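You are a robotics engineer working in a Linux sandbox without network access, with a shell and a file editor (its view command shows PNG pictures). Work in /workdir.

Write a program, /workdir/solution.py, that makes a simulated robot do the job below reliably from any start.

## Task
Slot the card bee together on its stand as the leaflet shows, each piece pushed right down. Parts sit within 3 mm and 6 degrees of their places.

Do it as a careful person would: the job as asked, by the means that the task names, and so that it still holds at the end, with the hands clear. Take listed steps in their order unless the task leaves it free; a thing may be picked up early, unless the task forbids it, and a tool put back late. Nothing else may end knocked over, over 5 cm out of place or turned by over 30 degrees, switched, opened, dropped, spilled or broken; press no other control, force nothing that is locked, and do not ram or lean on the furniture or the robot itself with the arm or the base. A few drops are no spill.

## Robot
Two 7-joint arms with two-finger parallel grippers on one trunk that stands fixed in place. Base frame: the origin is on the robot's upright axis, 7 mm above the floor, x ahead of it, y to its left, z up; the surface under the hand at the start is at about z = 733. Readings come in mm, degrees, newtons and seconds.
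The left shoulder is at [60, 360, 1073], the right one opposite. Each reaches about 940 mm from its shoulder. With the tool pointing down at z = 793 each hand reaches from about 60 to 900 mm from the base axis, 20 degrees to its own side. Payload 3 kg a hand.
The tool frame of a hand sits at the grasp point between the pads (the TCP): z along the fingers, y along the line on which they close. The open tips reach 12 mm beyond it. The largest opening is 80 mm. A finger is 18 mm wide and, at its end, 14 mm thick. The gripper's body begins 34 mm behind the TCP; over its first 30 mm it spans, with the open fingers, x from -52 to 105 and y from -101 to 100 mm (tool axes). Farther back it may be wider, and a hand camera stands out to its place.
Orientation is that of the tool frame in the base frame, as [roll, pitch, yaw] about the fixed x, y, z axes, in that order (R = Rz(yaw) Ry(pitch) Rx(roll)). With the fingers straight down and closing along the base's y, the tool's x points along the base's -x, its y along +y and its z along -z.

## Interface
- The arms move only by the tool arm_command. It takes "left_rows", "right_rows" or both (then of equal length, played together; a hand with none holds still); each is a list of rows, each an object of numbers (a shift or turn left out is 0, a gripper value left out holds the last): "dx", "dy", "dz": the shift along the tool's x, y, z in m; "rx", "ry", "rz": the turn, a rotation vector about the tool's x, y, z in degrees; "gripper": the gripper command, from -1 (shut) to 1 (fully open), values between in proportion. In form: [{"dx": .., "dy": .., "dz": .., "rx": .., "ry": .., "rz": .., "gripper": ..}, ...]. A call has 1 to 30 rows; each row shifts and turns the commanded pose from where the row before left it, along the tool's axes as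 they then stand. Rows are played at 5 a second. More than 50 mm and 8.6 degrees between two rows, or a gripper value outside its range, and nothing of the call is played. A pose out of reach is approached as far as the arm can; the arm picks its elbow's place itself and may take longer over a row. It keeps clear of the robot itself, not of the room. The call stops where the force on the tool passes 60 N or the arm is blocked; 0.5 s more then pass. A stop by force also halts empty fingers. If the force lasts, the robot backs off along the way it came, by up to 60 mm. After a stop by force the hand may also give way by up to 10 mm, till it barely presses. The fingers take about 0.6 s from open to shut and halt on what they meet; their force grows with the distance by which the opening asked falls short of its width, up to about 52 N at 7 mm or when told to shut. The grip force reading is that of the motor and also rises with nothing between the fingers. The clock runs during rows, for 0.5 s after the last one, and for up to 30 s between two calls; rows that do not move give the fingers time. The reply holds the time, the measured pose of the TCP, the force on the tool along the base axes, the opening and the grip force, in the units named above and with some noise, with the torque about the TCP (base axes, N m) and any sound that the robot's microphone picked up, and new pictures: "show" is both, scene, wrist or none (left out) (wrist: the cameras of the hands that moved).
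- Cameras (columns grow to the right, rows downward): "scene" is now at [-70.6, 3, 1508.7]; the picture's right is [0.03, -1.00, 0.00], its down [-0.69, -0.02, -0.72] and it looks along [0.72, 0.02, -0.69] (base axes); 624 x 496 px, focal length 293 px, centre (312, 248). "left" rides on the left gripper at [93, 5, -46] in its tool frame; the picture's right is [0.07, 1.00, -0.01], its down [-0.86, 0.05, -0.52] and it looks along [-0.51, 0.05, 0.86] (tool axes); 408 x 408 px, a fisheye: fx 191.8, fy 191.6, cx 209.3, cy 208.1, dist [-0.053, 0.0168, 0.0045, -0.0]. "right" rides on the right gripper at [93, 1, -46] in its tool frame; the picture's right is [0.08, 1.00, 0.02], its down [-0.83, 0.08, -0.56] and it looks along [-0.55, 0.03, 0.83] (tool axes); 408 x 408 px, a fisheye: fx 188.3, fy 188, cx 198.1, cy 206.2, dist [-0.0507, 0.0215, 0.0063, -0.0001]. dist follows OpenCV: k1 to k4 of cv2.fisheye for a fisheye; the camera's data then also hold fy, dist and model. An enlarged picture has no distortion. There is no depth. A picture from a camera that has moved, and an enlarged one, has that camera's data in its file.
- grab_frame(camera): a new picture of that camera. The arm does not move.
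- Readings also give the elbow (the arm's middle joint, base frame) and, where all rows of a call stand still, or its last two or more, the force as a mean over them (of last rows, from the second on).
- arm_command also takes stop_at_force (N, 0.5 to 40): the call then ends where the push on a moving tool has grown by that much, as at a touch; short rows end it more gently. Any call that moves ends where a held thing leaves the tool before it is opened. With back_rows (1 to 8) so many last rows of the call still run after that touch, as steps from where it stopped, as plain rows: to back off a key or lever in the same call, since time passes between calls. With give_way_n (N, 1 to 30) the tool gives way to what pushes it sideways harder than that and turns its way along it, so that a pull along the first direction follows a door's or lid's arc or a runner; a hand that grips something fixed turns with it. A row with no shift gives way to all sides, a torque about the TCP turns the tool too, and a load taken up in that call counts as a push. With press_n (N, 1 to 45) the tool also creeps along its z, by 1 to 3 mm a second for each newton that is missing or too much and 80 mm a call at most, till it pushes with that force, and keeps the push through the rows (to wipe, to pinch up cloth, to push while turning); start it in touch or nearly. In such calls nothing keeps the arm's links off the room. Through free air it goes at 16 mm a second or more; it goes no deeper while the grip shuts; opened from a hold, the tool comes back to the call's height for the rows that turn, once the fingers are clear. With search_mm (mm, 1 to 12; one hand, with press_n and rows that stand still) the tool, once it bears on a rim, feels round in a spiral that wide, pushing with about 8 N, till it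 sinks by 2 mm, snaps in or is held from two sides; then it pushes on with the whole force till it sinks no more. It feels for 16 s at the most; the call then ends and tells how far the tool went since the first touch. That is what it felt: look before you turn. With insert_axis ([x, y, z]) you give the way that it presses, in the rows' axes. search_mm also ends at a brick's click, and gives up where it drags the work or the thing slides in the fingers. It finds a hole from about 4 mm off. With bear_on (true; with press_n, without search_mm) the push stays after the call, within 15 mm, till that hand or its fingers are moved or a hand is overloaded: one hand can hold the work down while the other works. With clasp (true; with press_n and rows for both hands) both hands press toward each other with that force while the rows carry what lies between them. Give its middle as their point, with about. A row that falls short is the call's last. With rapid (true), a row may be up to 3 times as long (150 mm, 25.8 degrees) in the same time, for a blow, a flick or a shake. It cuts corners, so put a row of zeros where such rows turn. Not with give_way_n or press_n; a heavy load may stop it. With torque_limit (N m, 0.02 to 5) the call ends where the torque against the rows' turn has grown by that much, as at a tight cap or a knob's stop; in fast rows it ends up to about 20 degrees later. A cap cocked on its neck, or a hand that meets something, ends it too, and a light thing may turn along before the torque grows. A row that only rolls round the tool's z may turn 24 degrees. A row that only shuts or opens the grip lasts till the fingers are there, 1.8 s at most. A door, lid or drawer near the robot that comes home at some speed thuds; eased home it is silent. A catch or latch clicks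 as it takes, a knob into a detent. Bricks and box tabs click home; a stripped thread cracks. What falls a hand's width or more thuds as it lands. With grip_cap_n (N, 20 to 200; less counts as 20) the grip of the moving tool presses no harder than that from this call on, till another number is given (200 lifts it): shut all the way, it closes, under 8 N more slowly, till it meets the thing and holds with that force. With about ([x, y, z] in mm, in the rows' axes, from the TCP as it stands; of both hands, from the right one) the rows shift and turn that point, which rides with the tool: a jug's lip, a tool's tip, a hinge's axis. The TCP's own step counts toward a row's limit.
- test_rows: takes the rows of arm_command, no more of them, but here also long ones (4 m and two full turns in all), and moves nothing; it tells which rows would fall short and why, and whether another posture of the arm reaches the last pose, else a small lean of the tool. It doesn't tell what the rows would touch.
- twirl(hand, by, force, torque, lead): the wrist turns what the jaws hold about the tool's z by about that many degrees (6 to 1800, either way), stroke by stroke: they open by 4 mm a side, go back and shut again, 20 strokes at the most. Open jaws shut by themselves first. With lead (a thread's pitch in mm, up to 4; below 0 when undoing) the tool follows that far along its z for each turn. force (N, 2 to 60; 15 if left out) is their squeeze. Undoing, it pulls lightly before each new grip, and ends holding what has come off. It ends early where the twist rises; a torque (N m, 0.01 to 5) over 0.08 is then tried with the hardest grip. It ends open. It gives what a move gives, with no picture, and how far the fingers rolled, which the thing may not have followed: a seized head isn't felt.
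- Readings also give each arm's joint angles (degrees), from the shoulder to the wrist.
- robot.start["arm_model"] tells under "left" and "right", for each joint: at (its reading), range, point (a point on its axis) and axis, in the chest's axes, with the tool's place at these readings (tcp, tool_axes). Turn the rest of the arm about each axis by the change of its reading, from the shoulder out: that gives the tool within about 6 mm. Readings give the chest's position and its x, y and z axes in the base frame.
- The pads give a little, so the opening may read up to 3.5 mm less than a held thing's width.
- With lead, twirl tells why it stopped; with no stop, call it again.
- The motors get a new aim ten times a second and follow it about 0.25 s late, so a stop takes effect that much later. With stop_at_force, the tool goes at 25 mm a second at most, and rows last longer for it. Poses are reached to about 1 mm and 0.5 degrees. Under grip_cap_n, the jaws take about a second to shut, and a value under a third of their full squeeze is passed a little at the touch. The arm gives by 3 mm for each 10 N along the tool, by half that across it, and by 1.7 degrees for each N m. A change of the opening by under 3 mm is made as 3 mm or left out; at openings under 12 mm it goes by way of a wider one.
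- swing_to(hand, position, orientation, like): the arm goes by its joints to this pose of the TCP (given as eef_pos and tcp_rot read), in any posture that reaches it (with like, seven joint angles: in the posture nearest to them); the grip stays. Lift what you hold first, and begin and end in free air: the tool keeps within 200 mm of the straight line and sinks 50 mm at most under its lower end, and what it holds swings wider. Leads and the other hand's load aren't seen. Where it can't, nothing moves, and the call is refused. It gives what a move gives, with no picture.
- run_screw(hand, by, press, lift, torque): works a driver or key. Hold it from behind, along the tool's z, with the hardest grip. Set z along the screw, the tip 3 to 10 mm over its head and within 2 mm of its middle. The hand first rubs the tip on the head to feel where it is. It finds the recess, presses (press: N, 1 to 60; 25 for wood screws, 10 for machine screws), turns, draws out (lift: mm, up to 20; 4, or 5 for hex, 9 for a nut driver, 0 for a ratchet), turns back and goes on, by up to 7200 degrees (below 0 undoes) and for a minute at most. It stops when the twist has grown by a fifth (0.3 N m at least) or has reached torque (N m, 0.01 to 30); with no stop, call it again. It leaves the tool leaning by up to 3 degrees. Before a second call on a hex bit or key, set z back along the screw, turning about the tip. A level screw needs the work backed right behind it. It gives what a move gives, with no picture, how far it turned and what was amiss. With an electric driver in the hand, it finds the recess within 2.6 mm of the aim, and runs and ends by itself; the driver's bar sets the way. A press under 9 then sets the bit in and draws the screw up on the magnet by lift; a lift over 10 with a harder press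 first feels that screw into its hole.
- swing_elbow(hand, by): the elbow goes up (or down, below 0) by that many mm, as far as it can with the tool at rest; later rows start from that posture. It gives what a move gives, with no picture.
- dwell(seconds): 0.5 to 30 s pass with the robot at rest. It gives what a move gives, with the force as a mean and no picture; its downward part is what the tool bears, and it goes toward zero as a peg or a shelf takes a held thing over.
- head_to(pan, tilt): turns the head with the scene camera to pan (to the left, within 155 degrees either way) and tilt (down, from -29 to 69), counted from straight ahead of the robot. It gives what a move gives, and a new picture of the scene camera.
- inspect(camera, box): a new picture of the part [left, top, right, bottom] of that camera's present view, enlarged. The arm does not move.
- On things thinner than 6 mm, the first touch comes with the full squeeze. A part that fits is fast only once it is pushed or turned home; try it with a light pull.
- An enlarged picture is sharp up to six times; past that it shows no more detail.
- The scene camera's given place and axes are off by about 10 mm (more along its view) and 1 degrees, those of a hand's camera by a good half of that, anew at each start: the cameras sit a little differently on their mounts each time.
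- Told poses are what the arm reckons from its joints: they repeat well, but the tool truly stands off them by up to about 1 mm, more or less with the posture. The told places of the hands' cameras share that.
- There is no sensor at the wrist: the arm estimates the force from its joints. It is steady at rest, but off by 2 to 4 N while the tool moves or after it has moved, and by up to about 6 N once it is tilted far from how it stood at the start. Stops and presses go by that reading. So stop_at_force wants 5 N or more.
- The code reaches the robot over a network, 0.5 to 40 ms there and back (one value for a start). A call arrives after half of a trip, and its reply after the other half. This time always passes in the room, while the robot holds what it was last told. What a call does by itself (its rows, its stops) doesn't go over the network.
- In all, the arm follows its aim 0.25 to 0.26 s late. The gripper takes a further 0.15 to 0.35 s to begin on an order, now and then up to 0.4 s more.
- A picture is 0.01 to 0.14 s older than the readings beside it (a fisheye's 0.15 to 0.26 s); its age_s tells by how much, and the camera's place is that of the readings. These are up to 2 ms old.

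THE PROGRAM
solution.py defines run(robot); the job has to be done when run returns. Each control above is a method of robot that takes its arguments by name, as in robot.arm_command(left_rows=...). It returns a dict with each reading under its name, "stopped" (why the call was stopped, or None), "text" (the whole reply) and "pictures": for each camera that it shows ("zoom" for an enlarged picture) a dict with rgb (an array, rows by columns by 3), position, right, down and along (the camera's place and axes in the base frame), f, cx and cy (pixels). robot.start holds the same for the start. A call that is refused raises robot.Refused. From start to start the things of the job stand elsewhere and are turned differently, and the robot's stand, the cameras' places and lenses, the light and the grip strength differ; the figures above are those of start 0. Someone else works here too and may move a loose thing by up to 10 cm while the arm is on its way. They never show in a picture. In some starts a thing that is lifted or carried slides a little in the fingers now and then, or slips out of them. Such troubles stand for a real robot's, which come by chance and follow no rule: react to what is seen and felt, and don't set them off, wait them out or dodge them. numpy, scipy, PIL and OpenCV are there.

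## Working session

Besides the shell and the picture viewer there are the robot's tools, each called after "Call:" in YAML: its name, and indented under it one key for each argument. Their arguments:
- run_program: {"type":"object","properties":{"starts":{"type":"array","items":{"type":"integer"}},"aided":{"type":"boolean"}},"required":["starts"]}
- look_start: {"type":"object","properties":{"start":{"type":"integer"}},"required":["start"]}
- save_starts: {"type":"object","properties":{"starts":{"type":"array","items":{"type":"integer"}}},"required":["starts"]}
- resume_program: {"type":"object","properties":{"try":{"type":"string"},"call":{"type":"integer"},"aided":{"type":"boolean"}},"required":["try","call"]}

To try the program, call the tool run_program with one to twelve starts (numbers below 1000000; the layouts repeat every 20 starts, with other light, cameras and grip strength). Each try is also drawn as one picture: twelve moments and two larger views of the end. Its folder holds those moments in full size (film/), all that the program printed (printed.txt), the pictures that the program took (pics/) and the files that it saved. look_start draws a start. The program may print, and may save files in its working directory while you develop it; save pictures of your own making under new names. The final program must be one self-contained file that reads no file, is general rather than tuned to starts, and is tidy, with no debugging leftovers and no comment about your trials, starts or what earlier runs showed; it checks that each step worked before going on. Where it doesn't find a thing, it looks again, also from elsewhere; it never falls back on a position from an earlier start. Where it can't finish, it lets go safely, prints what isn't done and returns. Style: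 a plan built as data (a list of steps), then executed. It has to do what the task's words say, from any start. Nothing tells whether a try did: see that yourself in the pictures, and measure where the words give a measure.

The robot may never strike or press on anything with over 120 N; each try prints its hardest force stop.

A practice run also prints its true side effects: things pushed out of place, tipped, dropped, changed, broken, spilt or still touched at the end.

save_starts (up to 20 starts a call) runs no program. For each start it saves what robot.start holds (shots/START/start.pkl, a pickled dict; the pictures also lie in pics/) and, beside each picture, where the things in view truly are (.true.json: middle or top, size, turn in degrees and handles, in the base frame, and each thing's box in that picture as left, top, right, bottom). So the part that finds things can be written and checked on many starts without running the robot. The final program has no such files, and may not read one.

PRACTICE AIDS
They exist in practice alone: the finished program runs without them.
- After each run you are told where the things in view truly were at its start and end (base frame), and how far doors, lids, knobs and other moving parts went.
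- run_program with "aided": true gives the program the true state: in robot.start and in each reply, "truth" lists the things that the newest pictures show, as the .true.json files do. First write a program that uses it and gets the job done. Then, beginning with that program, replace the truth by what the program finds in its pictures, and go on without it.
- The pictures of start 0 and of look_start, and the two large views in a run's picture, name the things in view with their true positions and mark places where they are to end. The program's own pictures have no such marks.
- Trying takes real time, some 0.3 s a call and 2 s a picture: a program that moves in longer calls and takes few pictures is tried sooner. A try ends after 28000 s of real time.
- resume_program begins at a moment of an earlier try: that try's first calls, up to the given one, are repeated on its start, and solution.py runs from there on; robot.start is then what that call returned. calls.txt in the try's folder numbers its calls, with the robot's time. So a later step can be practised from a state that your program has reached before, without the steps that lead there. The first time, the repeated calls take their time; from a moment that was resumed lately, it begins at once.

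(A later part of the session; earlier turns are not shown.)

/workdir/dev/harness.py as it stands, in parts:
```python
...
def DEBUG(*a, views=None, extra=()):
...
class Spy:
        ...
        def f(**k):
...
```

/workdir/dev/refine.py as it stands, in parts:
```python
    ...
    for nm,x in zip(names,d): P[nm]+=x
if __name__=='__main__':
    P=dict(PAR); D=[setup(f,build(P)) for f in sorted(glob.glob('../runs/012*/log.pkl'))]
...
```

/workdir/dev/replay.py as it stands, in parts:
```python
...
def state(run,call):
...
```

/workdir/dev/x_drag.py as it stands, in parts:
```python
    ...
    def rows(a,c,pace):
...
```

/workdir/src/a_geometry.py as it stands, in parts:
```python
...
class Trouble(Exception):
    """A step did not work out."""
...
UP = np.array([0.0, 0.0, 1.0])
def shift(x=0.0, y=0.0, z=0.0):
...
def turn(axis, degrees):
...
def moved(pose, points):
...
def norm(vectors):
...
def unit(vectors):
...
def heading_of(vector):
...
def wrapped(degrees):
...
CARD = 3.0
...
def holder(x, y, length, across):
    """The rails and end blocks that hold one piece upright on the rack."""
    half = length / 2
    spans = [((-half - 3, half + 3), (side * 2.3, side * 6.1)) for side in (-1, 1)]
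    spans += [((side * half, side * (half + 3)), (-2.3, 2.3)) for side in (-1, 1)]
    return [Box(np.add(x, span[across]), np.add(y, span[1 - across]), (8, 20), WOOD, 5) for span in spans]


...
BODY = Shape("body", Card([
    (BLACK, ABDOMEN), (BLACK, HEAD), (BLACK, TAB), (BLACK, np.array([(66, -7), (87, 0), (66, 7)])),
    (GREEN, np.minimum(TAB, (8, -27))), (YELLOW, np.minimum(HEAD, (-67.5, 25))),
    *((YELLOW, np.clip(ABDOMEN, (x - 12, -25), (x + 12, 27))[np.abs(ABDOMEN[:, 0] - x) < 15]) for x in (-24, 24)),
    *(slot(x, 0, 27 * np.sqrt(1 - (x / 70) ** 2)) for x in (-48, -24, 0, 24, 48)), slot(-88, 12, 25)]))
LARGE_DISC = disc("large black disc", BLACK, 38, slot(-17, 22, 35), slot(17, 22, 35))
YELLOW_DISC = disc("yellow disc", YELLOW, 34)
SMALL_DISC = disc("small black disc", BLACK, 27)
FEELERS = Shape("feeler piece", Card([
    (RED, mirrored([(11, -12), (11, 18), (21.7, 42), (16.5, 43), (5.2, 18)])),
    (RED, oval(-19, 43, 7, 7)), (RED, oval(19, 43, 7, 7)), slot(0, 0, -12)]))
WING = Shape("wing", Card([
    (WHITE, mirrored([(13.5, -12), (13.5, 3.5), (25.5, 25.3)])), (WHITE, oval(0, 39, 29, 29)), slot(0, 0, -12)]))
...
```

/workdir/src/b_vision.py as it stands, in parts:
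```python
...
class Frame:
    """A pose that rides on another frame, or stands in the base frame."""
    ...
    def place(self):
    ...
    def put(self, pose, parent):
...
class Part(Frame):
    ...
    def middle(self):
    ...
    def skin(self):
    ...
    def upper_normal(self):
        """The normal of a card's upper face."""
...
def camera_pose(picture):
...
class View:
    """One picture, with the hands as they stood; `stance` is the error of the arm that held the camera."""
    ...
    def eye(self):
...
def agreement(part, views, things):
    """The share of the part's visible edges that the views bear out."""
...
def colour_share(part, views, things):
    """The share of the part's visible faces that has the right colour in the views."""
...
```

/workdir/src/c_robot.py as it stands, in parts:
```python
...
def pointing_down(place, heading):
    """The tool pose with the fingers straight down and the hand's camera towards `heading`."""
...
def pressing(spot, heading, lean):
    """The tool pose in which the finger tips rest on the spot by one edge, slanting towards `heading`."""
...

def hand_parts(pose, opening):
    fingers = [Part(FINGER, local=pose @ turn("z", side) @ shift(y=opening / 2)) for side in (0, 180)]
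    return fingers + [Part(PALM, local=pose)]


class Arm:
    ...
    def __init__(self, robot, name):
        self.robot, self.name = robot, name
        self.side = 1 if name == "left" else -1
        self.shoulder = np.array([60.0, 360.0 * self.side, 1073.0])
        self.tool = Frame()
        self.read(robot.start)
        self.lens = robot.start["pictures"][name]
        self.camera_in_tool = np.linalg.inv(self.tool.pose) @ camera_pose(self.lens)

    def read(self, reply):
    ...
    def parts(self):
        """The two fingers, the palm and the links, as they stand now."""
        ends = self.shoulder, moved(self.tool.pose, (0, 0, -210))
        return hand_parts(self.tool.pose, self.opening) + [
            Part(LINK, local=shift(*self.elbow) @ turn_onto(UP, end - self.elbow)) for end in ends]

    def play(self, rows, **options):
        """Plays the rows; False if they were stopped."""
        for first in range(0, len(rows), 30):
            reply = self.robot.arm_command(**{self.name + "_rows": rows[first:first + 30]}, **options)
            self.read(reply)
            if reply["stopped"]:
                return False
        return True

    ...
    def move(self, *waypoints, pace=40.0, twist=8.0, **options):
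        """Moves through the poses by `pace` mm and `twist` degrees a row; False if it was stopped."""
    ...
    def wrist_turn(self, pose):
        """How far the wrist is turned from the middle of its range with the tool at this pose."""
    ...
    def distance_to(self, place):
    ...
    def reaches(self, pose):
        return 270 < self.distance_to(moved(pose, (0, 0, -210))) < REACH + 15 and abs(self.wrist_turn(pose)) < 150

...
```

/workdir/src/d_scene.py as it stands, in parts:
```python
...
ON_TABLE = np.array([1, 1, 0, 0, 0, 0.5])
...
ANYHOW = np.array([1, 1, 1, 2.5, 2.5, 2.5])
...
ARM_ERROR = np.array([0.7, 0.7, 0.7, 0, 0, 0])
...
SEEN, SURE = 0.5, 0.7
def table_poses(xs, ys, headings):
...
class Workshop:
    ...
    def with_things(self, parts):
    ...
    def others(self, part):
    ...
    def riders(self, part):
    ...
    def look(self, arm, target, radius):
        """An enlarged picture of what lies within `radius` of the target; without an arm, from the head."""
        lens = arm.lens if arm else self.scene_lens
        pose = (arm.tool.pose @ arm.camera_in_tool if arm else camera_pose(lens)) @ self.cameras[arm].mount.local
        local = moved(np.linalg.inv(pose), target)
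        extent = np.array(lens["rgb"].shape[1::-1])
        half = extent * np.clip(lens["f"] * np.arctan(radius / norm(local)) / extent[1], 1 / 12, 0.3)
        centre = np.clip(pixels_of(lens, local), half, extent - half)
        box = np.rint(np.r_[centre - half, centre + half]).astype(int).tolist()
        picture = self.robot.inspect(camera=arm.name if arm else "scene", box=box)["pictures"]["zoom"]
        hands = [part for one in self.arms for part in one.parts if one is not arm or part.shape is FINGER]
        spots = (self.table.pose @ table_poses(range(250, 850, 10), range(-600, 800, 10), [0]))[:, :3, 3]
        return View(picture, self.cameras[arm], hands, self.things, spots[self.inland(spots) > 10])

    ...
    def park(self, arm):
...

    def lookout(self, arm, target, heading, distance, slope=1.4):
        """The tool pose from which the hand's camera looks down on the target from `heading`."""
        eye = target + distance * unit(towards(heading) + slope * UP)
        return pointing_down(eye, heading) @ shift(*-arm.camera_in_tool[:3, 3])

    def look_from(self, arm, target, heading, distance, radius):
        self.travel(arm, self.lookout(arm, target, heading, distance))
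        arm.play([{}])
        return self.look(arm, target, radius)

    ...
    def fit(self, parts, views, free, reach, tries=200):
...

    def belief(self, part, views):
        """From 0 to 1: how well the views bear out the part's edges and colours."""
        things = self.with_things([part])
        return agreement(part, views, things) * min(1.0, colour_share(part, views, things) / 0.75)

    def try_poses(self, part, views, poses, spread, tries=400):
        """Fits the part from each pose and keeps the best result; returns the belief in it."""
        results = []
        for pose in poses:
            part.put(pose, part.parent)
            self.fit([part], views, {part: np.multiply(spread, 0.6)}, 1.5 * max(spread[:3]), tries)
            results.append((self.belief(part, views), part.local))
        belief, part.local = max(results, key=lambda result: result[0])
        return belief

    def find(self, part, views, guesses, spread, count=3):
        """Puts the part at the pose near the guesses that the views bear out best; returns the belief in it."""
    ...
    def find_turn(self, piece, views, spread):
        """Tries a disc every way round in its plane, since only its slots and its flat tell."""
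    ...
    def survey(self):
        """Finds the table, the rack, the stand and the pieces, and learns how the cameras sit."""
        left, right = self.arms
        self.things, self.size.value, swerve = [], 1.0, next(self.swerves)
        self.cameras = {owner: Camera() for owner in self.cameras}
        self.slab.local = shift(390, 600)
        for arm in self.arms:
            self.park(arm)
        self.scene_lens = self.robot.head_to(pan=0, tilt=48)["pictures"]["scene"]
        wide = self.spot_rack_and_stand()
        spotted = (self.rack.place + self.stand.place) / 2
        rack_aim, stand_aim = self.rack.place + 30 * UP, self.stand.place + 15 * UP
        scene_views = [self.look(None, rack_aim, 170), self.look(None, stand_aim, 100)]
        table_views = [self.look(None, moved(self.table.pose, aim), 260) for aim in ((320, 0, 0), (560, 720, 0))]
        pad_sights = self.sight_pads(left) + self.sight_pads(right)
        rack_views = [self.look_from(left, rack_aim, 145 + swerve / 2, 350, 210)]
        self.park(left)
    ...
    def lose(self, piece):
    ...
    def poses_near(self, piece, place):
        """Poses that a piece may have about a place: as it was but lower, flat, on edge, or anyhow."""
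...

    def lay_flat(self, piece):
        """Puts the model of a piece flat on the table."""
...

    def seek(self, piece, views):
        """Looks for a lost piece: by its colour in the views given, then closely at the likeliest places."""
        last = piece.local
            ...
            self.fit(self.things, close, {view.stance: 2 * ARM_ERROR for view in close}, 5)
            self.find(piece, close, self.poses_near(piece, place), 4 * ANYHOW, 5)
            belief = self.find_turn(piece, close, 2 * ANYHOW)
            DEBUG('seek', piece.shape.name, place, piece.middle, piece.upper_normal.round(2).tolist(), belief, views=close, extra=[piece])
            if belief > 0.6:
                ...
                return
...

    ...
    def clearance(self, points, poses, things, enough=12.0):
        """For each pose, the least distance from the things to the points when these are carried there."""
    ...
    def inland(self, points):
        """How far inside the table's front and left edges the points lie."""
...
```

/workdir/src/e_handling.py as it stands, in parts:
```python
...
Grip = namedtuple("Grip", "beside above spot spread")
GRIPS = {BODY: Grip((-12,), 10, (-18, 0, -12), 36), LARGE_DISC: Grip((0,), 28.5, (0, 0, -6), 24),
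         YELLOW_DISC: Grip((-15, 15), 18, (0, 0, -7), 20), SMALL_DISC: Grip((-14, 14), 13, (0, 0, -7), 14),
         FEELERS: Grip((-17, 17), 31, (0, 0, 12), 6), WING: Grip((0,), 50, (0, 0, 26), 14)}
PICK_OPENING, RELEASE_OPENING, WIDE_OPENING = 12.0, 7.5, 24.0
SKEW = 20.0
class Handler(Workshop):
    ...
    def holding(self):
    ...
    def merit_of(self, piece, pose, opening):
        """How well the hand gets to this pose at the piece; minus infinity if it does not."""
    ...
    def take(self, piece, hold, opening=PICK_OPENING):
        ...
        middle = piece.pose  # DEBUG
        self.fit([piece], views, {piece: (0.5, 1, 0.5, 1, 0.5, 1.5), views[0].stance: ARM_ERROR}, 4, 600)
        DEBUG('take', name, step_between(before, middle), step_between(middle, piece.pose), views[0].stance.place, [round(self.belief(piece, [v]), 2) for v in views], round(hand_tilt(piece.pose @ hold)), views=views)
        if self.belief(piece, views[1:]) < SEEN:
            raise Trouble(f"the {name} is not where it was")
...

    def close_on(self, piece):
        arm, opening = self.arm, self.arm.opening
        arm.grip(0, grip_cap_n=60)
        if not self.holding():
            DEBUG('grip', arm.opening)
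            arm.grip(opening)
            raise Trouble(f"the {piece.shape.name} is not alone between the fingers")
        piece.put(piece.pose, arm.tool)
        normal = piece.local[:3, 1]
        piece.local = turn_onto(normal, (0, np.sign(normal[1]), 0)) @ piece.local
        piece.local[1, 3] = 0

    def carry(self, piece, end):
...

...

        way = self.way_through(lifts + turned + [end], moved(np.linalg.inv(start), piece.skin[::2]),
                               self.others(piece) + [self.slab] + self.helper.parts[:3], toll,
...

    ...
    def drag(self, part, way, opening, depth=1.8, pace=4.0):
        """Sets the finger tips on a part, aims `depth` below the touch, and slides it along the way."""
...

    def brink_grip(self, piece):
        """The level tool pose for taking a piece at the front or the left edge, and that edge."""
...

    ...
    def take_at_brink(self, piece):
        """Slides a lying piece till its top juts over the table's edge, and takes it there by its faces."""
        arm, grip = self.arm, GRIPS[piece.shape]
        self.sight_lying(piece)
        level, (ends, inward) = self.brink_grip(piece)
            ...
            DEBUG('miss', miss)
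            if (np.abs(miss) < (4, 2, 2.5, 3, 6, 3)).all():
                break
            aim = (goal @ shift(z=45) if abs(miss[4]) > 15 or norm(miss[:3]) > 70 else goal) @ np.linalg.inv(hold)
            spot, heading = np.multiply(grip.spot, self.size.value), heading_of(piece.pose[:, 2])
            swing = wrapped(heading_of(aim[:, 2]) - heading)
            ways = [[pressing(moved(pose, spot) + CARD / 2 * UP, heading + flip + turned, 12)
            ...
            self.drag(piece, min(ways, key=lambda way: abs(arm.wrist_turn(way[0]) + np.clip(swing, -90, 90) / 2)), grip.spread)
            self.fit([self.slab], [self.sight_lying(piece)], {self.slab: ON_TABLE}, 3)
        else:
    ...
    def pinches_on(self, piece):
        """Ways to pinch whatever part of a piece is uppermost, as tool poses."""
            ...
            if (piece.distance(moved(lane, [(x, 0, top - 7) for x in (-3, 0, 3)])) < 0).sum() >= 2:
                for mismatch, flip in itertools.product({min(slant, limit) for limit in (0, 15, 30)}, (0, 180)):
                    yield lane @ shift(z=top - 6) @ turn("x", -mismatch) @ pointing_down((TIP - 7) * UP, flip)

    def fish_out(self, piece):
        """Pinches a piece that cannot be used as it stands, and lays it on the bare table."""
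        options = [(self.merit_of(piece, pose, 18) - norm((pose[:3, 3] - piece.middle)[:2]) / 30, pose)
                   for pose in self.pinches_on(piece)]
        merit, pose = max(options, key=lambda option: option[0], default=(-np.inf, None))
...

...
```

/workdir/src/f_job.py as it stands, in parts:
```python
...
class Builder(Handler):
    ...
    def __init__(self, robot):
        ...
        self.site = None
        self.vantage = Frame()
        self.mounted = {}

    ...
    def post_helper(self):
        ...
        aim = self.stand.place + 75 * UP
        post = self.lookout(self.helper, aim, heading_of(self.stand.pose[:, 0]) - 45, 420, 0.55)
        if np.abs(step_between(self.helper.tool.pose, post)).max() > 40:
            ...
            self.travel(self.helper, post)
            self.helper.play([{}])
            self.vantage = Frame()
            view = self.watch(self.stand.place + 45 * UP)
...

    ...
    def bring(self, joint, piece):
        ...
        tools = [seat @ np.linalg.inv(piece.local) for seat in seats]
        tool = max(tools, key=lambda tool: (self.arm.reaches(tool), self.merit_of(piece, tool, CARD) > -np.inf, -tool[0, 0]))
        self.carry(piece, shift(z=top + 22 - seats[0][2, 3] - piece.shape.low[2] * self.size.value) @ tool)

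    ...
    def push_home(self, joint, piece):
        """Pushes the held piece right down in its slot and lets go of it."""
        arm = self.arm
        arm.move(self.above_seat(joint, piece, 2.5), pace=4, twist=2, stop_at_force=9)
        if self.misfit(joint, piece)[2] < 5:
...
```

View /workdir/pics/m.png

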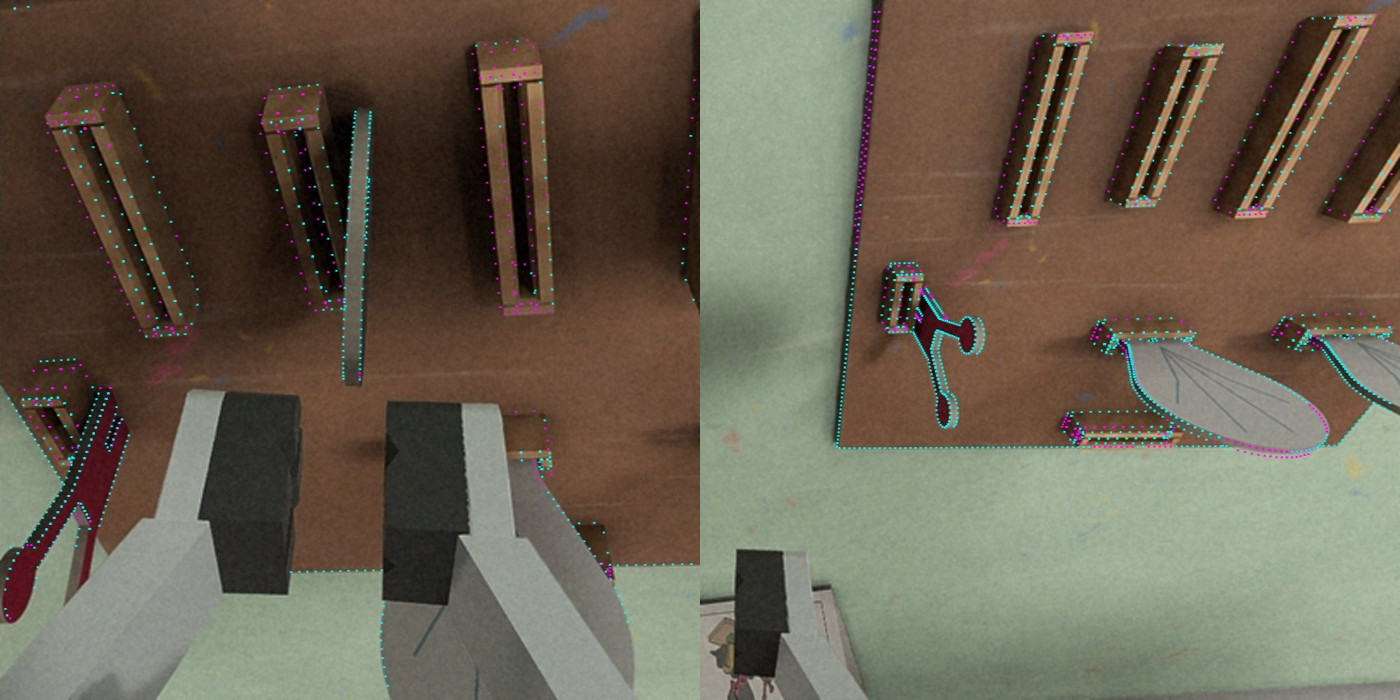

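```bash
cd /workdir && python - <<'EOF'
def sub(p,*pairs):
    s=open(p).read()
    for a,b in zip(pairs[::2],pairs[1::2]):
        assert a in s,(p,a)
        s=s.replace(a,b)
    open(p,'w').write(s)
open('dev/ed.py','w').write('''def sub(p,*pairs):
    p='/workdir/src/'+p if '/' not in p else p
    s=open(p).read()
    for a,b in zip(pairs[::2],pairs[1::2]):
        if isinstance(a,tuple):
            i=s.index(a[0]); j=s.index(a[1],i) if a[1] else len(s); s=s[:i]+b+s[j:]
        else:
            assert a in s,(p,a)
            s=s.replace(a,b)
    open(p,'w').write(s)
''')
import sys; sys.path.insert(0,'dev')
from ed import sub
sub('a_geometry.py','((-half - 3, half + 3), (side * 2.3, side * 6.1))','((-half, half), (side * 2.3, side * 6.1))','side * (half + 3)), (-2.3, 2.3))','side * (half + 3.5)), (-6.1, 6.1))')
sub('c_robot.py','''            self.read(reply)
            if reply''','''            self.read(reply)
            self.swaying = "dx" in rows[-1]
            if reply''','''        self.tool = Frame()
''','''        self.tool, self.swaying = Frame(), False
''','> 130:','> 190:')
sub('d_scene.py','''        lens = arm.lens if arm else self.scene_lens
''','''        if arm and arm.swaying:
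            arm.play([{}])
        lens = arm.lens if arm else self.scene_lens
''','''heading, distance))
        arm.play([{}])
''','''heading, distance))
''',
'distance, slope=1.4):','distance, slope=1.4, lean=0):','return pointing_down(eye, heading) @ shift(','return pointing_down(eye, heading) @ turn("y", lean) @ shift(',
'''        for arm in self.arms:
            self.park(arm)
        views = self.refind''','''        self.park_both()
        views = self.refind''','''        for arm in self.arms:
            self.park(arm)
''','''        self.park_both()
''','''    def lookout(''','''    def park_both(self):
        self.park(self.helper)
        self.park(self.arm)

    def lookout(''',
('    def belief(','    def try_poses('),'''    def belief(self, part, views):
        """From 0 to 1: how well the views bear out the part's edges and colours, and if a loose piece can rest so."""
        things = self.with_things([part])
        belief = agreement(part, views, things) * min(1.0, colour_share(part, views, things) / 0.75)
        if part in self.pieces and part.parent is self.table:
            gap = self.clearance(part.skin, [np.eye(4)], self.others(part) + [self.slab])[0]
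            belief *= np.interp(gap, (-7, -2.5, 4, 10), (0.3, 1, 1, 0.7))
        return belief

''')
sub('e_handling.py','moved(np.linalg.inv(start), piece.skin[::2])','moved(np.linalg.inv(arm.tool.pose), piece.skin[::2])',
'''        self.fit([piece], views, {piece: (0.5, 1,''','''        self.fit(self.riders(base), views, {base: 1.5 * ON_TABLE, views[0].stance: 2 * ARM_ERROR,
                                            self.table: (0, 0, 0.5, 0, 0, 0)}, 5, 400)
        self.fit([piece], views, {piece: (0.5, 1,''','''        if self.belief(piece, views[1:]) < SEEN:''','''        if self.belief(piece, views[1:]) < 0.6:''',
('    def close_on(','        normal = piece.local'),'''    def close_on(self, piece):
        arm, opening, base = self.arm, self.arm.opening, piece.parent
        piece.put(piece.pose, arm.tool)
        arm.grip(0, grip_cap_n=60)
        if arm.opening > CARD + 1.4:  # a piece that is gripped askew needs room to swing
            arm.move(shift(z=12) @ arm.tool.pose, pace=3)
        if not self.holding():
            DEBUG('grip', arm.opening)
            arm.grip(opening)
            self.lose(piece)
            raise Trouble(f"the {piece.shape.name} is not alone between the fingers")
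''','arm, opening, base = self.arm, self.arm.opening, piece.parent','arm, opening = self.arm, self.arm.opening',
('GRIPS = {','PICK_OPENING,'),'''GRIPS = {BODY: Grip((-12,), 10, (-12, 0, -10), 70), LARGE_DISC: Grip((0,), 28.5, (0, 0, -4), 42),
         YELLOW_DISC: Grip((-15, 15), 18, (0, 0, -7), 36), SMALL_DISC: Grip((-14, 14), 13, (0, 0, -8), 24),
         FEELERS: Grip((-17, 17), 31, (0, 0, 12), 12), WING: Grip((0,), 50, (0, 0, 30), 26)}
''',
('            aim = (goal @ shift(z=45)','            self.fit([self.slab], [self.sight_lying'),'''            aim = (goal @ shift(z=45) if abs(miss[4]) > 15 or norm(miss[:3]) > 70 else goal) @ np.linalg.inv(hold)
            self.steer(piece, aim, goal[:3, 2])
''','''    def brink_grip(''','''    def steer(self, piece, aim, inwards):
        """Slides a lying piece towards a pose. It only turns while it slides, so the way may bulge `inwards`."""
        grip = GRIPS[piece.shape]
        start, end = (moved(pose, np.multiply(grip.spot, self.size.value)) + CARD / 2 * UP for pose in (piece.pose, aim))
        heading = heading_of(piece.pose[:, 2])
        swing = np.clip(wrapped(heading_of(aim[:, 2]) - heading), -90, 90)
        bulge = np.sqrt(max(0, (0.6 * swing) ** 2 - (norm(end - start) / 2) ** 2))
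        spots = start, (start + end) / 2 + bulge * inwards, end
        ways = [[pressing(spot, heading + flip + index * swing / 2, 12) for index, spot in enumerate(spots)]
                for flip in (0, 180)]
        self.drag(piece, min(ways, key=lambda way: abs(self.arm.wrist_turn(way[1]))), grip.spread, 1.8 + abs(swing) / 75)

    def brink_grip(''','arm, grip = self.arm, GRIPS[piece.shape]\n        self.sight_lying','arm = self.arm\n        self.sight_lying',
'(4, 2, 2.5, 3, 6, 3)','(8, 2, 2.5, 3, 6, 3)','for limit in (0, 15, 30)}','for limit in (0, 12, 25)}',
'''        options = [(self.merit_of(piece, pose, 18) - norm((pose[:3, 3] - piece.middle)[:2]) / 30, pose)
                   for pose in self.pinches_on(piece)]''','''        options = [(self.merit_of(piece, pose, 18) - norm((pose[:3, 3] - piece.middle)[:2]) / 30
                    - 20 * abs(pose[:3, 2] @ piece.upper_normal), pose) for pose in self.pinches_on(piece)]''')
sub('f_job.py','- 45, 420, 0.55)','- 45, 420, 0.55, -25)','''            self.helper.play([{}])
            self.vantage''','''            self.vantage''',
'''        tool = max(tools, key=lambda tool: (self.arm.reaches(tool), self.merit_of(piece, tool, CARD) > -np.inf, -tool[0, 0]))''',
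'''        tool = max(tools, key=lambda tool: (self.arm.reaches(tool), self.merit_of(piece, tool, CARD) > -np.inf,
                                            min(norm(wrist_of(tool) - wrist_of(self.helper.tool.pose)), 240), -tool[0, 0]))''',
'''        for arm in self.arms:
            if arm.tool.place[2] < self.table.place[2] + 200:
                way = -arm.tool.pose[:3, 2] + (UP if self.held else 0)
                arm.move(shift(*45 * unit(way)) @ arm.tool.pose, pace=6)
''','''        for arm in (self.helper, self.arm):
            if arm.tool.place[2] < self.table.place[2] + 200:
                way = -arm.tool.pose[:3, 2] + (UP if self.held else 0)
                arm.move(shift(*45 * unit(way)) @ arm.tool.pose, pace=6)
            if arm is self.helper:
                self.park(arm)
''','''        for arm in self.arms:
            self.park(arm)
''','''        self.park_both()
''')
sub('c_robot.py','self.distance_to(moved(pose, (0, 0, -210)))','self.distance_to(wrist_of(pose))','moved(self.tool.pose, (0, 0, -210))','wrist_of(self.tool.pose)','''def hand_parts(''','''def wrist_of(pose):
    return moved(pose, (0, 0, -210))


def hand_parts(''')
EOF
dev/mk.sh
cat > dev/bench_make.py <<'EOF'
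"""collect the close views of every seek in the given runs"""
import sys,re; sys.path.insert(0,'/workdir/dev')
from replay import *
def cases(run):
    L=open(f'/workdir/runs/{run}/log.txt').read()
    states=sorted(int(re.findall(r'state(\d+)',f)[0]) for f in glob.glob(f'/workdir/runs/{run}/state*.pkl'))
    for m in re.finditer(r'^(\d+)\|\d+s seek (.*?) \[(.*?)\] \[(.*?)\] \[(.*?)\] (\S+) \[(d\d+)\]',L,re.M):
        call=int(m[1]); yield run,call,m[2],np.array(m[3].split(),float),np.array(m[4].split(),float),float(m[6]),m[7],min(s for s in states if s>=call),max(s for s in states if s<call)
def setup(run,call,name,place,got,belief,d,nxt,prev):
    b0,_=state(run,prev); b,f=state(run,nxt); f.seek(call+1); n=len(f.files); f.seek(0); files=f.files[len(f.files)-n-3:len(f.files)-n]
    cand=[p for p in b.pieces if p.shape.name==name and p not in b.mounted.values()] or [p for p in b.pieces if p.shape.name==name]
    piece=min(cand,key=lambda p:norm(p.middle-got) if p in b.things else 40)
    if piece in b.things: b.lose(piece)
    piece.put(b0.pieces[b.pieces.index(piece)].pose,b.table)
    arm=min(b.arms,key=lambda a:a.distance_to(place)); views=[]
    spots=(b.table.pose@table_poses(range(250,850,10),range(-600,800,10),[0]))[:,:3,3]
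    for k,fn in enumerate(files):
        pic=f.pic(fn); hands=hand_parts(camera_pose(pic)@np.linalg.inv(arm.camera_in_tool),80)[:2] if k else [p for a in b.arms for p in a.parts]
        views.append(View(pic,b.cameras[arm if k else None],hands,b.things,spots[b.inland(spots)>10]))
    b.fit(b.things,views,{v.stance:2*ARM_ERROR for v in views},5)
    return b,piece,views
def one(c):
    b,piece,views=setup(*c); t=time.process_time()
    belief=b.pin_down(piece,views,c[3])
    return f"{c[0][:3]}/{c[0][9:]} {c[6]} {c[2][:7]:7s} was {c[5]:.2f} now {belief:.2f} {piece.middle.round()} {piece.upper_normal.round(1)} {time.process_time()-t:.0f}s"
if __name__=='__main__':
    from multiprocessing import Pool
    C=[c for a in sys.argv[1:] for c in cases(a.split(':')[0]) if ':' not in a or c[6][1:].lstrip('0') in a.split(':')[1].split(',')]
    for o in Pool(2).imap(one,C): print(o,flush=True)
EOF
python - <<'EOF'
import sys; sys.path.insert(0,'/workdir/dev')
from ed import sub
sub('d_scene.py','''            self.find(piece, close, self.poses_near(piece, place), 4 * ANYHOW, 5)
            belief = self.find_turn(piece, close, 2 * ANYHOW)
''','''            belief = self.pin_down(piece, close, place)
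''','''    def lay_flat(''','''    def pin_down(self, piece, views, place):
        """Fits a piece that is somewhere about a place; returns the belief in it."""
        self.find(piece, views, self.poses_near(piece, place), 4 * ANYHOW, 5)
        return self.find_turn(piece, views, 2 * ANYHOW)

    def lay_flat(''')
EOF
dev/mk.sh; export OMP_NUM_THREADS=1; time python -W ignore dev/bench_make.py 019_start41:7,8,9,13,15,24 019_start45:14,29,30,31,32 019_start47:43,44,52,53,59 015_start29:23
```

```text
019/41 d007 body    was 0.35 now 0.11 [760. 124. 796.] [ 0.8 -0.1  0.6] 3s
019/41 d008 body    was 0.34 now 0.34 [746. 109. 815.] [0.8 0.2 0.5] 4s
019/41 d009 body    was 0.26 now 0.07 [776. 149. 760.] [0.8 0.4 0.5] 3s
019/41 d013 body    was 0.29 now 0.09 [773. 157. 775.] [0.8 0.  0.6] 3s
019/41 d015 body    was 0.90 now 0.90 [744. 149. 803.] [0.8 0.2 0.5] 3s
019/41 d024 body    was 0.81 now 0.82 [735. 147. 810.] [1.  0.2 0.1] 4s
019/45 d014 large b was 0.39 now 0.35 [544. 244. 759.] [-0.3 -0.2  0.9] 5s
019/45 d029 yellow  was 0.85 now 0.85 [579. 123. 754.] [ 0.  -0.2  1. ] 5s
019/45 d030 yellow  was 0.43 now 0.30 [ 516. -194.  790.] [-0.5  0.8  0.3] 4s
019/45 d031 yellow  was 0.95 now 0.95 [ 497. -181.  810.] [ 0.5 -0.9  0. ] 4s
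019/45 d032 small b was 0.90 now 0.90 [565. 169. 751.] [-0.1  0.2  1. ] 4s
019/47 d043 large b was 0.53 now 0.52 [570. 158. 758.] [-0.1  0.1  1. ] 5s
019/47 d044 large b was 0.51 now 0.46 [571. 157. 757.] [-0.1  0.   1. ] 5s
019/47 d052 large b was 0.90 now 0.90 [572. 161. 757.] [0.  0.3 0.9] 5s
019/47 d053 small b was 0.60 now 0.50 [578. 125. 757.] [-0.1  0.6  0.8] 4s
019/47 d059 large b was 0.52 now 0.59 [467. 153. 754.] [0.  0.1 1. ] 5s
015/29 d023 body    was 0.85 now 0.26 [ 438. -224.  815.] [0.9 0.4 0. ] 5s
real	0m42.705s
user	1m15.403s
sys	0m4.591s
```

```bash
cd /workdir && ls && ls dev runs | head -100 && wc -l src/*.py && cat src/a_geometry.py
```

```text
dev
pics
runs
shots
solution.py
src
start0
tmp
dev:
aided1.py
base.py
bench_make.py
ed.py
harness.py
ld.py
lg.sh
mk.sh
mont.py
r2.py
rect.py
refine.py
replay.py
sizes.py
src_013
sv.py
t_cards.py
t_col.py
t_edge.py
t_lay.py
t_pad.py
top.py
truths.py
x_drag.py
x_inject.py
x_t.py

runs:
002_start0
003_start13
004_start13
007_start13
008_start13
009_start0
009_start13
009_start17
009_start2
009_start4
009_start6
010_start13
010_start17
010_start2
010_start4
011_start13
011_start2
011_start4
012_start20
012_start21
012_start22
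012_start24
012_start26
012_start29
012_start32
012_start37
013_start29
013_start37
014_start0
015_start13
015_start2
015_start29
015_start4
016_start4
017_start4
018_start4
019_start41
019_start43
019_start45
019_start47
020_start43
   325 src/a_geometry.py
   360 src/b_vision.py
   135 src/c_robot.py
   429 src/d_scene.py
   357 src/e_handling.py
   379 src/f_job.py
  1985 total
"""Slots the card bee together on its stand, in the order of the leaflet.

The left arm builds; the right one sets out the stand and lends its camera as a second eye.
Every thing is found by fitting a model of its outline to the pictures. Cards are only ever held
by their faces: one that has fallen flat is slid over the table's edge and taken from there.
Lengths are in mm and angles in degrees; a pose is a 4 x 4 matrix. The job is the list PLAN at
the end of this file.
"""
import contextlib
import itertools
from collections import Counter, namedtuple

import cv2
import numpy as np
from scipy.ndimage import gaussian_filter
from scipy.sparse.csgraph import dijkstra
from scipy.spatial.transform import Rotation


class Trouble(Exception):
    """A step did not work out."""


# ---------------------------------------------------------------------------- poses

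UP = np.array([0.0, 0.0, 1.0])


def shift(x=0.0, y=0.0, z=0.0):
    pose = np.eye(4)
    pose[:3, 3] = x, y, z
    return pose


def turn(axis, degrees):
    pose = np.eye(4)
    pose[:3, :3] = Rotation.from_euler(axis, degrees, degrees=True).as_matrix()
    return pose


def turn_onto(start, end):
    """The least turn that takes one direction to another."""
    pose = np.eye(4)
    pose[:3, :3] = Rotation.align_vectors([end], [start])[0].as_matrix()
    return pose


def about(point, rotation):
    return shift(*point) @ rotation @ shift(*-point)


def poses_from(steps):
    """The pose for each row of three shifts and a rotation vector."""
    steps = np.asarray(steps, float)
    poses = np.zeros(steps.shape[:-1] + (4, 4))
    poses[..., :3, :3] = Rotation.from_rotvec(steps[..., 3:], degrees=True).as_matrix()
    poses[..., :3, 3] = steps[..., :3]
    poses[..., 3, 3] = 1
    return poses


def step_between(start, end):
    """Shifts and rotation vector that lead from one pose to another, in the axes of the first."""
    step = np.linalg.inv(start) @ end
    return np.r_[step[:3, 3], Rotation.from_matrix(step[:3, :3]).as_rotvec(degrees=True)]


def poses_along(start, end, length, angle):
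    """Poses on the straight way to `end`, no more than `length` and `angle` apart."""
    step = step_between(start, end)
    count = int(np.ceil(max(norm(step[:3]) / length, norm(step[3:]) / angle, 1)))
    return list(start @ poses_from(np.outer(np.arange(1, count + 1) / count, step)))


def moved(pose, points):
    return np.asarray(points, float) @ pose[:3, :3].T + pose[:3, 3]


def swept(poses, points):
    """The points as moved by each of the poses."""
    poses = np.asarray(poses)
    return points @ poses[:, :3, :3].transpose(0, 2, 1) + poses[:, None, :3, 3]


def norm(vectors):
    return np.linalg.norm(vectors, axis=-1)


def unit(vectors):
    return vectors / np.maximum(norm(vectors), 1e-9)[..., None]


def heading_of(vector):
    return np.degrees(np.arctan2(vector[1], vector[0]))


def angle_between(first, second):
    return np.degrees(np.arccos(np.clip(first @ second, -1, 1)))


def towards(heading):
    return turn("z", heading)[:3, 0]


def wrapped(degrees):
    return (degrees + 180) % 360 - 180


# ---------------------------------------------------------------------------- shapes

TABLE, WOOD, GREEN, YELLOW, BLACK, RED, WHITE, RIM, NOT = range(9)
CUT = 255
CARD = 3.0

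# Points on a shape's surface: the normal of their face, the way into that face, and its colour.
Marks = namedtuple("Marks", "points normals inward colours")


def marks(points, normal, inward, colour):
    return Marks(points, np.broadcast_to(normal, points.shape), np.broadcast_to(inward, points.shape),
                 np.broadcast_to(colour, len(points)))


def joined(several):
    return Marks(*(np.concatenate(column) for column in zip(*several)))


def outward(beyond):
    """The distance from a box, negative inside it, of points that lie so far beyond its sides."""
    return norm(np.maximum(beyond, 0)) + np.minimum(beyond.max(axis=-1), 0)


class Box:
    """A block between bounds in x, y and z."""

    def __init__(self, x, y, z, colour=WHITE, spacing=4.0):
        self.low, self.high = np.sort([x, y, z], axis=1).T.astype(float)
        edges, faces, axes = [], [], np.eye(3)
        middle, half = (self.low + self.high) / 2, (self.high - self.low) / 2

        def ticks(axis, step):
            count = max(2, round(2 * half[axis] / step))
            return np.outer((np.arange(count) + 0.5) / count * 2 - 1, half * axes[axis])

        for (a, b, c), sign in itertools.product(itertools.permutations(range(3)), (-1, 1)):
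            normal = sign * axes[a]
            centre = middle + half * normal
            for inward in (axes[b], -axes[b]):
                edges.append(marks(centre - half * inward + ticks(c, spacing), normal, inward, colour))
            if b < c:
                grid = ticks(b, 2 * spacing)[:, None] + ticks(c, 2 * spacing)
                faces.append(marks(centre + grid.reshape(-1, 3), normal, 0.0, colour))
        self.edges, self.faces = joined(edges), joined(faces)

    def distance(self, points):
        return outward(np.maximum(self.low - points, points - self.high))

    def crossing(self, eye, points):
        """The shares of the way at which the lines from `eye` to the points enter and leave the bounds."""
        rays = points - eye + 1e-9
        first, second = (self.low + 0.2 - eye) / rays, (self.high - 0.2 - eye) / rays
        return (np.maximum(np.minimum(first, second).max(axis=1), 0),
                np.minimum(np.maximum(first, second).min(axis=1), 1))

    def hit(self, eye, points):
        """The share of the way at which each line of sight is blocked; 1 where it is free."""
        enter, leave = self.crossing(eye, points)
        return np.where(enter < leave, enter, 1.0)


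class Card(Box):
    """A flat piece in the x-z plane, made by painting and cutting polygons in turn."""

    GRAIN = 0.125

    def __init__(self, layers):
        corners = np.vstack([polygon for _, polygon in layers])
        self.origin = corners.min(axis=0) - 4
        paint = np.full((np.ptp(corners, axis=0)[::-1] / self.GRAIN + 64).astype(int), CUT, np.uint8)
        for colour, polygon in layers:
            cv2.fillPoly(paint, [np.rint((polygon - self.origin) / self.GRAIN).astype(np.int32)], colour)
        solid = np.uint8(paint != CUT)
        self.field = self.GRAIN * (cv2.distanceTransform(1 - solid, cv2.DIST_L2, 5)
                                   - cv2.distanceTransform(solid, cv2.DIST_L2, 5))
        rows, columns = np.nonzero(self.field[::28, ::28] < -0.7)
        inner, inner_colours = self.lifted(np.c_[columns, rows] * 28), paint[rows * 28, columns * 28]
        rim, rim_inward = self.outline(solid)
        patches = [(colour, *self.outline(np.uint8(paint == colour))) for colour in np.unique(paint)[:-1]]
        edges, faces = [], []
        for normal in np.array([[0.0, 1, 0], [0.0, -1, 0]]):
            offset = normal * CARD / 2
            edges.append(marks(rim + offset, -rim_inward, -normal, RIM))
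            edges += [marks(points + offset, normal, inward, colour) for colour, points, inward in patches]
            faces.append(marks(inner + offset, normal, 0.0, inner_colours))
        self.edges, self.faces = joined(edges), joined(faces)
        self.low, self.high = self.edges.points.min(axis=0), self.edges.points.max(axis=0)

    def lifted(self, cells):
        return np.insert(cells * self.GRAIN + self.origin, 1, 0.0, axis=1)

    def outline(self, mask):
        """Points along the border of a mask, and the way into the mask at each."""
        points, along = [], []
        for contour in cv2.findContours(mask, cv2.RETR_LIST, cv2.CHAIN_APPROX_NONE)[0]:
            line = self.lifted(contour[:, 0])
            points.append(line[6::14])
            along.append((np.roll(line, -6, axis=0) - np.roll(line, 6, axis=0))[6::14])
        return np.vstack(points), unit(np.cross([0, 1, 0], np.vstack(along)))

    def flat_distance(self, points):
        cells = np.rint((points[..., ::2] - self.origin) / self.GRAIN).astype(int)
        inside = np.clip(cells, 0, np.array(self.field.shape[::-1]) - 1)
        return self.field[inside[..., 1], inside[..., 0]] + norm(cells - inside) * self.GRAIN

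    def distance(self, points):
        return outward(np.stack([self.flat_distance(points), np.abs(points[..., 1]) - CARD / 2], axis=-1))

    def hit(self, eye, points):
        enter, leave = self.crossing(eye, points)
        near = np.flatnonzero(enter < leave)
        shares = np.linspace(enter[near], leave[near], 12)[..., None]
        near = near[(self.flat_distance(eye + shares * (points[near] - eye)) < -0.3).any(axis=0)]
        result = np.ones(len(points))
        result[near] = enter[near]
        return result


class Shape:
    """Solids that are fast to each other."""

    def __init__(self, name, *solids):
        self.name, self.solids = name, solids
        self.edges = joined([solid.edges for solid in solids])
        self.faces = joined([solid.faces for solid in solids])
        points = np.vstack([self.edges.points, self.faces.points])
        self.skin = points[np.unique(np.rint(points / 2), axis=0, return_index=True)[1]]
        self.middle = self.faces.points.mean(axis=0)
        self.low, self.high = points.min(axis=0), points.max(axis=0)
        self.radius = norm(self.high - self.low) / 2

    def halo(self):
        """Marks just outside the broad faces of the first solid, where its colours should have ended."""
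        plate = self.solids[0]
        halo = plate.edges._replace(points=plate.edges.points - 7 * plate.edges.inward, colours=plate.edges.colours + NOT)
        keep = (plate.distance(halo.points) > 6) & (halo.normals[:, np.argmin(plate.high - plate.low)] != 0)
        return Marks(*(column[keep] for column in halo))

    def distance(self, points):
        return np.min([solid.distance(points) for solid in self.solids], axis=0)

    def hit(self, eye, points):
        return np.min([solid.hit(eye, points) for solid in self.solids], axis=0)


def oval(x, z, half_width, half_height):
    angles = np.radians(np.arange(0, 360, 3))
    return np.c_[x + half_width * np.cos(angles), z + half_height * np.sin(angles)]


def oblong(x0, x1, z0, z1):
    return np.array([(x0, z0), (x1, z0), (x1, z1), (x0, z1)], float)


def mirrored(half):
    return np.array(half + [(-x, z) for x, z in reversed(half)], float)


def slot(x, end, mouth):
    """The cut for an upright slot with a chamfered mouth."""
    out = np.sign(mouth - end)
    return CUT, mirrored([(1.8, end), (1.8, mouth - 4 * out), (5.8, mouth + 4 * out)]) + (x, 0)


def disc(name, colour, radius, *more):
    flat = -0.86 * radius
    return Shape(name, Card([(colour, np.maximum(oval(0, 0, radius, radius), (-radius, flat))),
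                             slot(0, 0, flat), *more]))


def holder(x, y, length, across):
    """The rails and end blocks that hold one piece upright on the rack."""
    half = length / 2
    spans = [((-half, half), (side * 2.3, side * 6.1)) for side in (-1, 1)]
    spans += [((side * half, side * (half + 3.5)), (-6.1, 6.1)) for side in (-1, 1)]
    return [Box(np.add(x, span[across]), np.add(y, span[1 - across]), (8, 20), WOOD, 5) for span in spans]


ABDOMEN, HEAD = oval(0, 0, 70, 27), oval(-89, 0, 26, 25)
TAB = np.array([(-32, 0), (-32, -59), (-30, -61), (6, -61), (8, -59), (8, 0)])
BODY = Shape("body", Card([
    (BLACK, ABDOMEN), (BLACK, HEAD), (BLACK, TAB), (BLACK, np.array([(66, -7), (87, 0), (66, 7)])),
    (GREEN, np.minimum(TAB, (8, -27))), (YELLOW, np.minimum(HEAD, (-67.5, 25))),
    *((YELLOW, np.clip(ABDOMEN, (x - 12, -25), (x + 12, 27))[np.abs(ABDOMEN[:, 0] - x) < 15]) for x in (-24, 24)),
    *(slot(x, 0, 27 * np.sqrt(1 - (x / 70) ** 2)) for x in (-48, -24, 0, 24, 48)), slot(-88, 12, 25)]))
LARGE_DISC = disc("large black disc", BLACK, 38, slot(-17, 22, 35), slot(17, 22, 35))
YELLOW_DISC = disc("yellow disc", YELLOW, 34)
SMALL_DISC = disc("small black disc", BLACK, 27)
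FEELERS = Shape("feeler piece", Card([
    (RED, mirrored([(11, -12), (11, 18), (21.7, 42), (16.5, 43), (5.2, 18)])),
    (RED, oval(-19, 43, 7, 7)), (RED, oval(19, 43, 7, 7)), slot(0, 0, -12)]))
WING = Shape("wing", Card([
    (WHITE, mirrored([(13.5, -12), (13.5, 3.5), (25.5, 25.3)])), (WHITE, oval(0, 39, 29, 29)), slot(0, 0, -12)]))

# What stands on the rack: the piece, where its holder is, the holder's length, and whether it runs along y.
STOCK = [(WING, -85, 35, 30, 0), (WING, 0, 35, 30, 0), (BODY, -10, 96, 42, 0), (FEELERS, 118, 10, 25, 1),
         (YELLOW_DISC, -15, -62, 62, 1), (YELLOW_DISC, 75, -62, 62, 1), (LARGE_DISC, -60, -62, 68, 1),
         (SMALL_DISC, -105, -62, 51, 1), (SMALL_DISC, 30, -62, 51, 1)]
BOARD = Box((-140, 140), (-117.5, 117.5), (1, 8), WOOD, 3)
RACK = Shape("rack", BOARD, *(box for _, *place in STOCK for box in holder(*place)))
STAND = Shape("stand", Box((-70, 70), (-45, 45), (1.5, 12.7), WOOD, 4),
              Box((-32.2, 32.2), (-13.8, 13.8), (14.5, 32), GREEN, 2))

# The table, reckoned from its front left corner; only the two edges that meet there are looked for.
SLAB = Shape("table", Box((0, 1000), (-2000, 0), (-400, 0), TABLE, 100))
SLAB.edges = joined([marks(np.linspace((0, 0, 0), (0, -1200, 0), 400), UP, (1.0, 0, 0), TABLE),
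                     marks(np.linspace((0, 0, 0), (450, 0, 0), 150), UP, (0, -1.0, 0), TABLE)])

PAD = Shape("pad", Box((-8.8, 8.8), (0, 9.4), (-6.6, 8.7), BLACK, 0.7))
FINGER = Shape("finger", Box((-9, 9), (0, 14.5), (-7, 12), BLACK, 2), Box((-10, 10), (8, 18), (-9, -5), spacing=2),
               Box((-10, 10), (10, 22), (-15, -9), spacing=2), Box((-10, 10), (12, 26), (-34, -15), spacing=2))
PALM = Shape("palm", Box((-23, 23), (-102, 102), (-60, -34), spacing=5),
             Box((-54, 34), (-102, 102), (-110, -56), spacing=8), Box((-55, 55), (-55, 55), (-260, -100), spacing=15),
             Box((72, 116), (-22, 26), (-85, -34), BLACK, 5), Box((30, 100), (-8, 12), (-125, -70), BLACK, 15))
LINK = Shape("arm", Box((-75, 75), (-75, 75), (-70, 200), WHITE, 100), Box((-75, 75), (-75, 75), (200, 470), BLACK, 100))
TIP = 12.0
```

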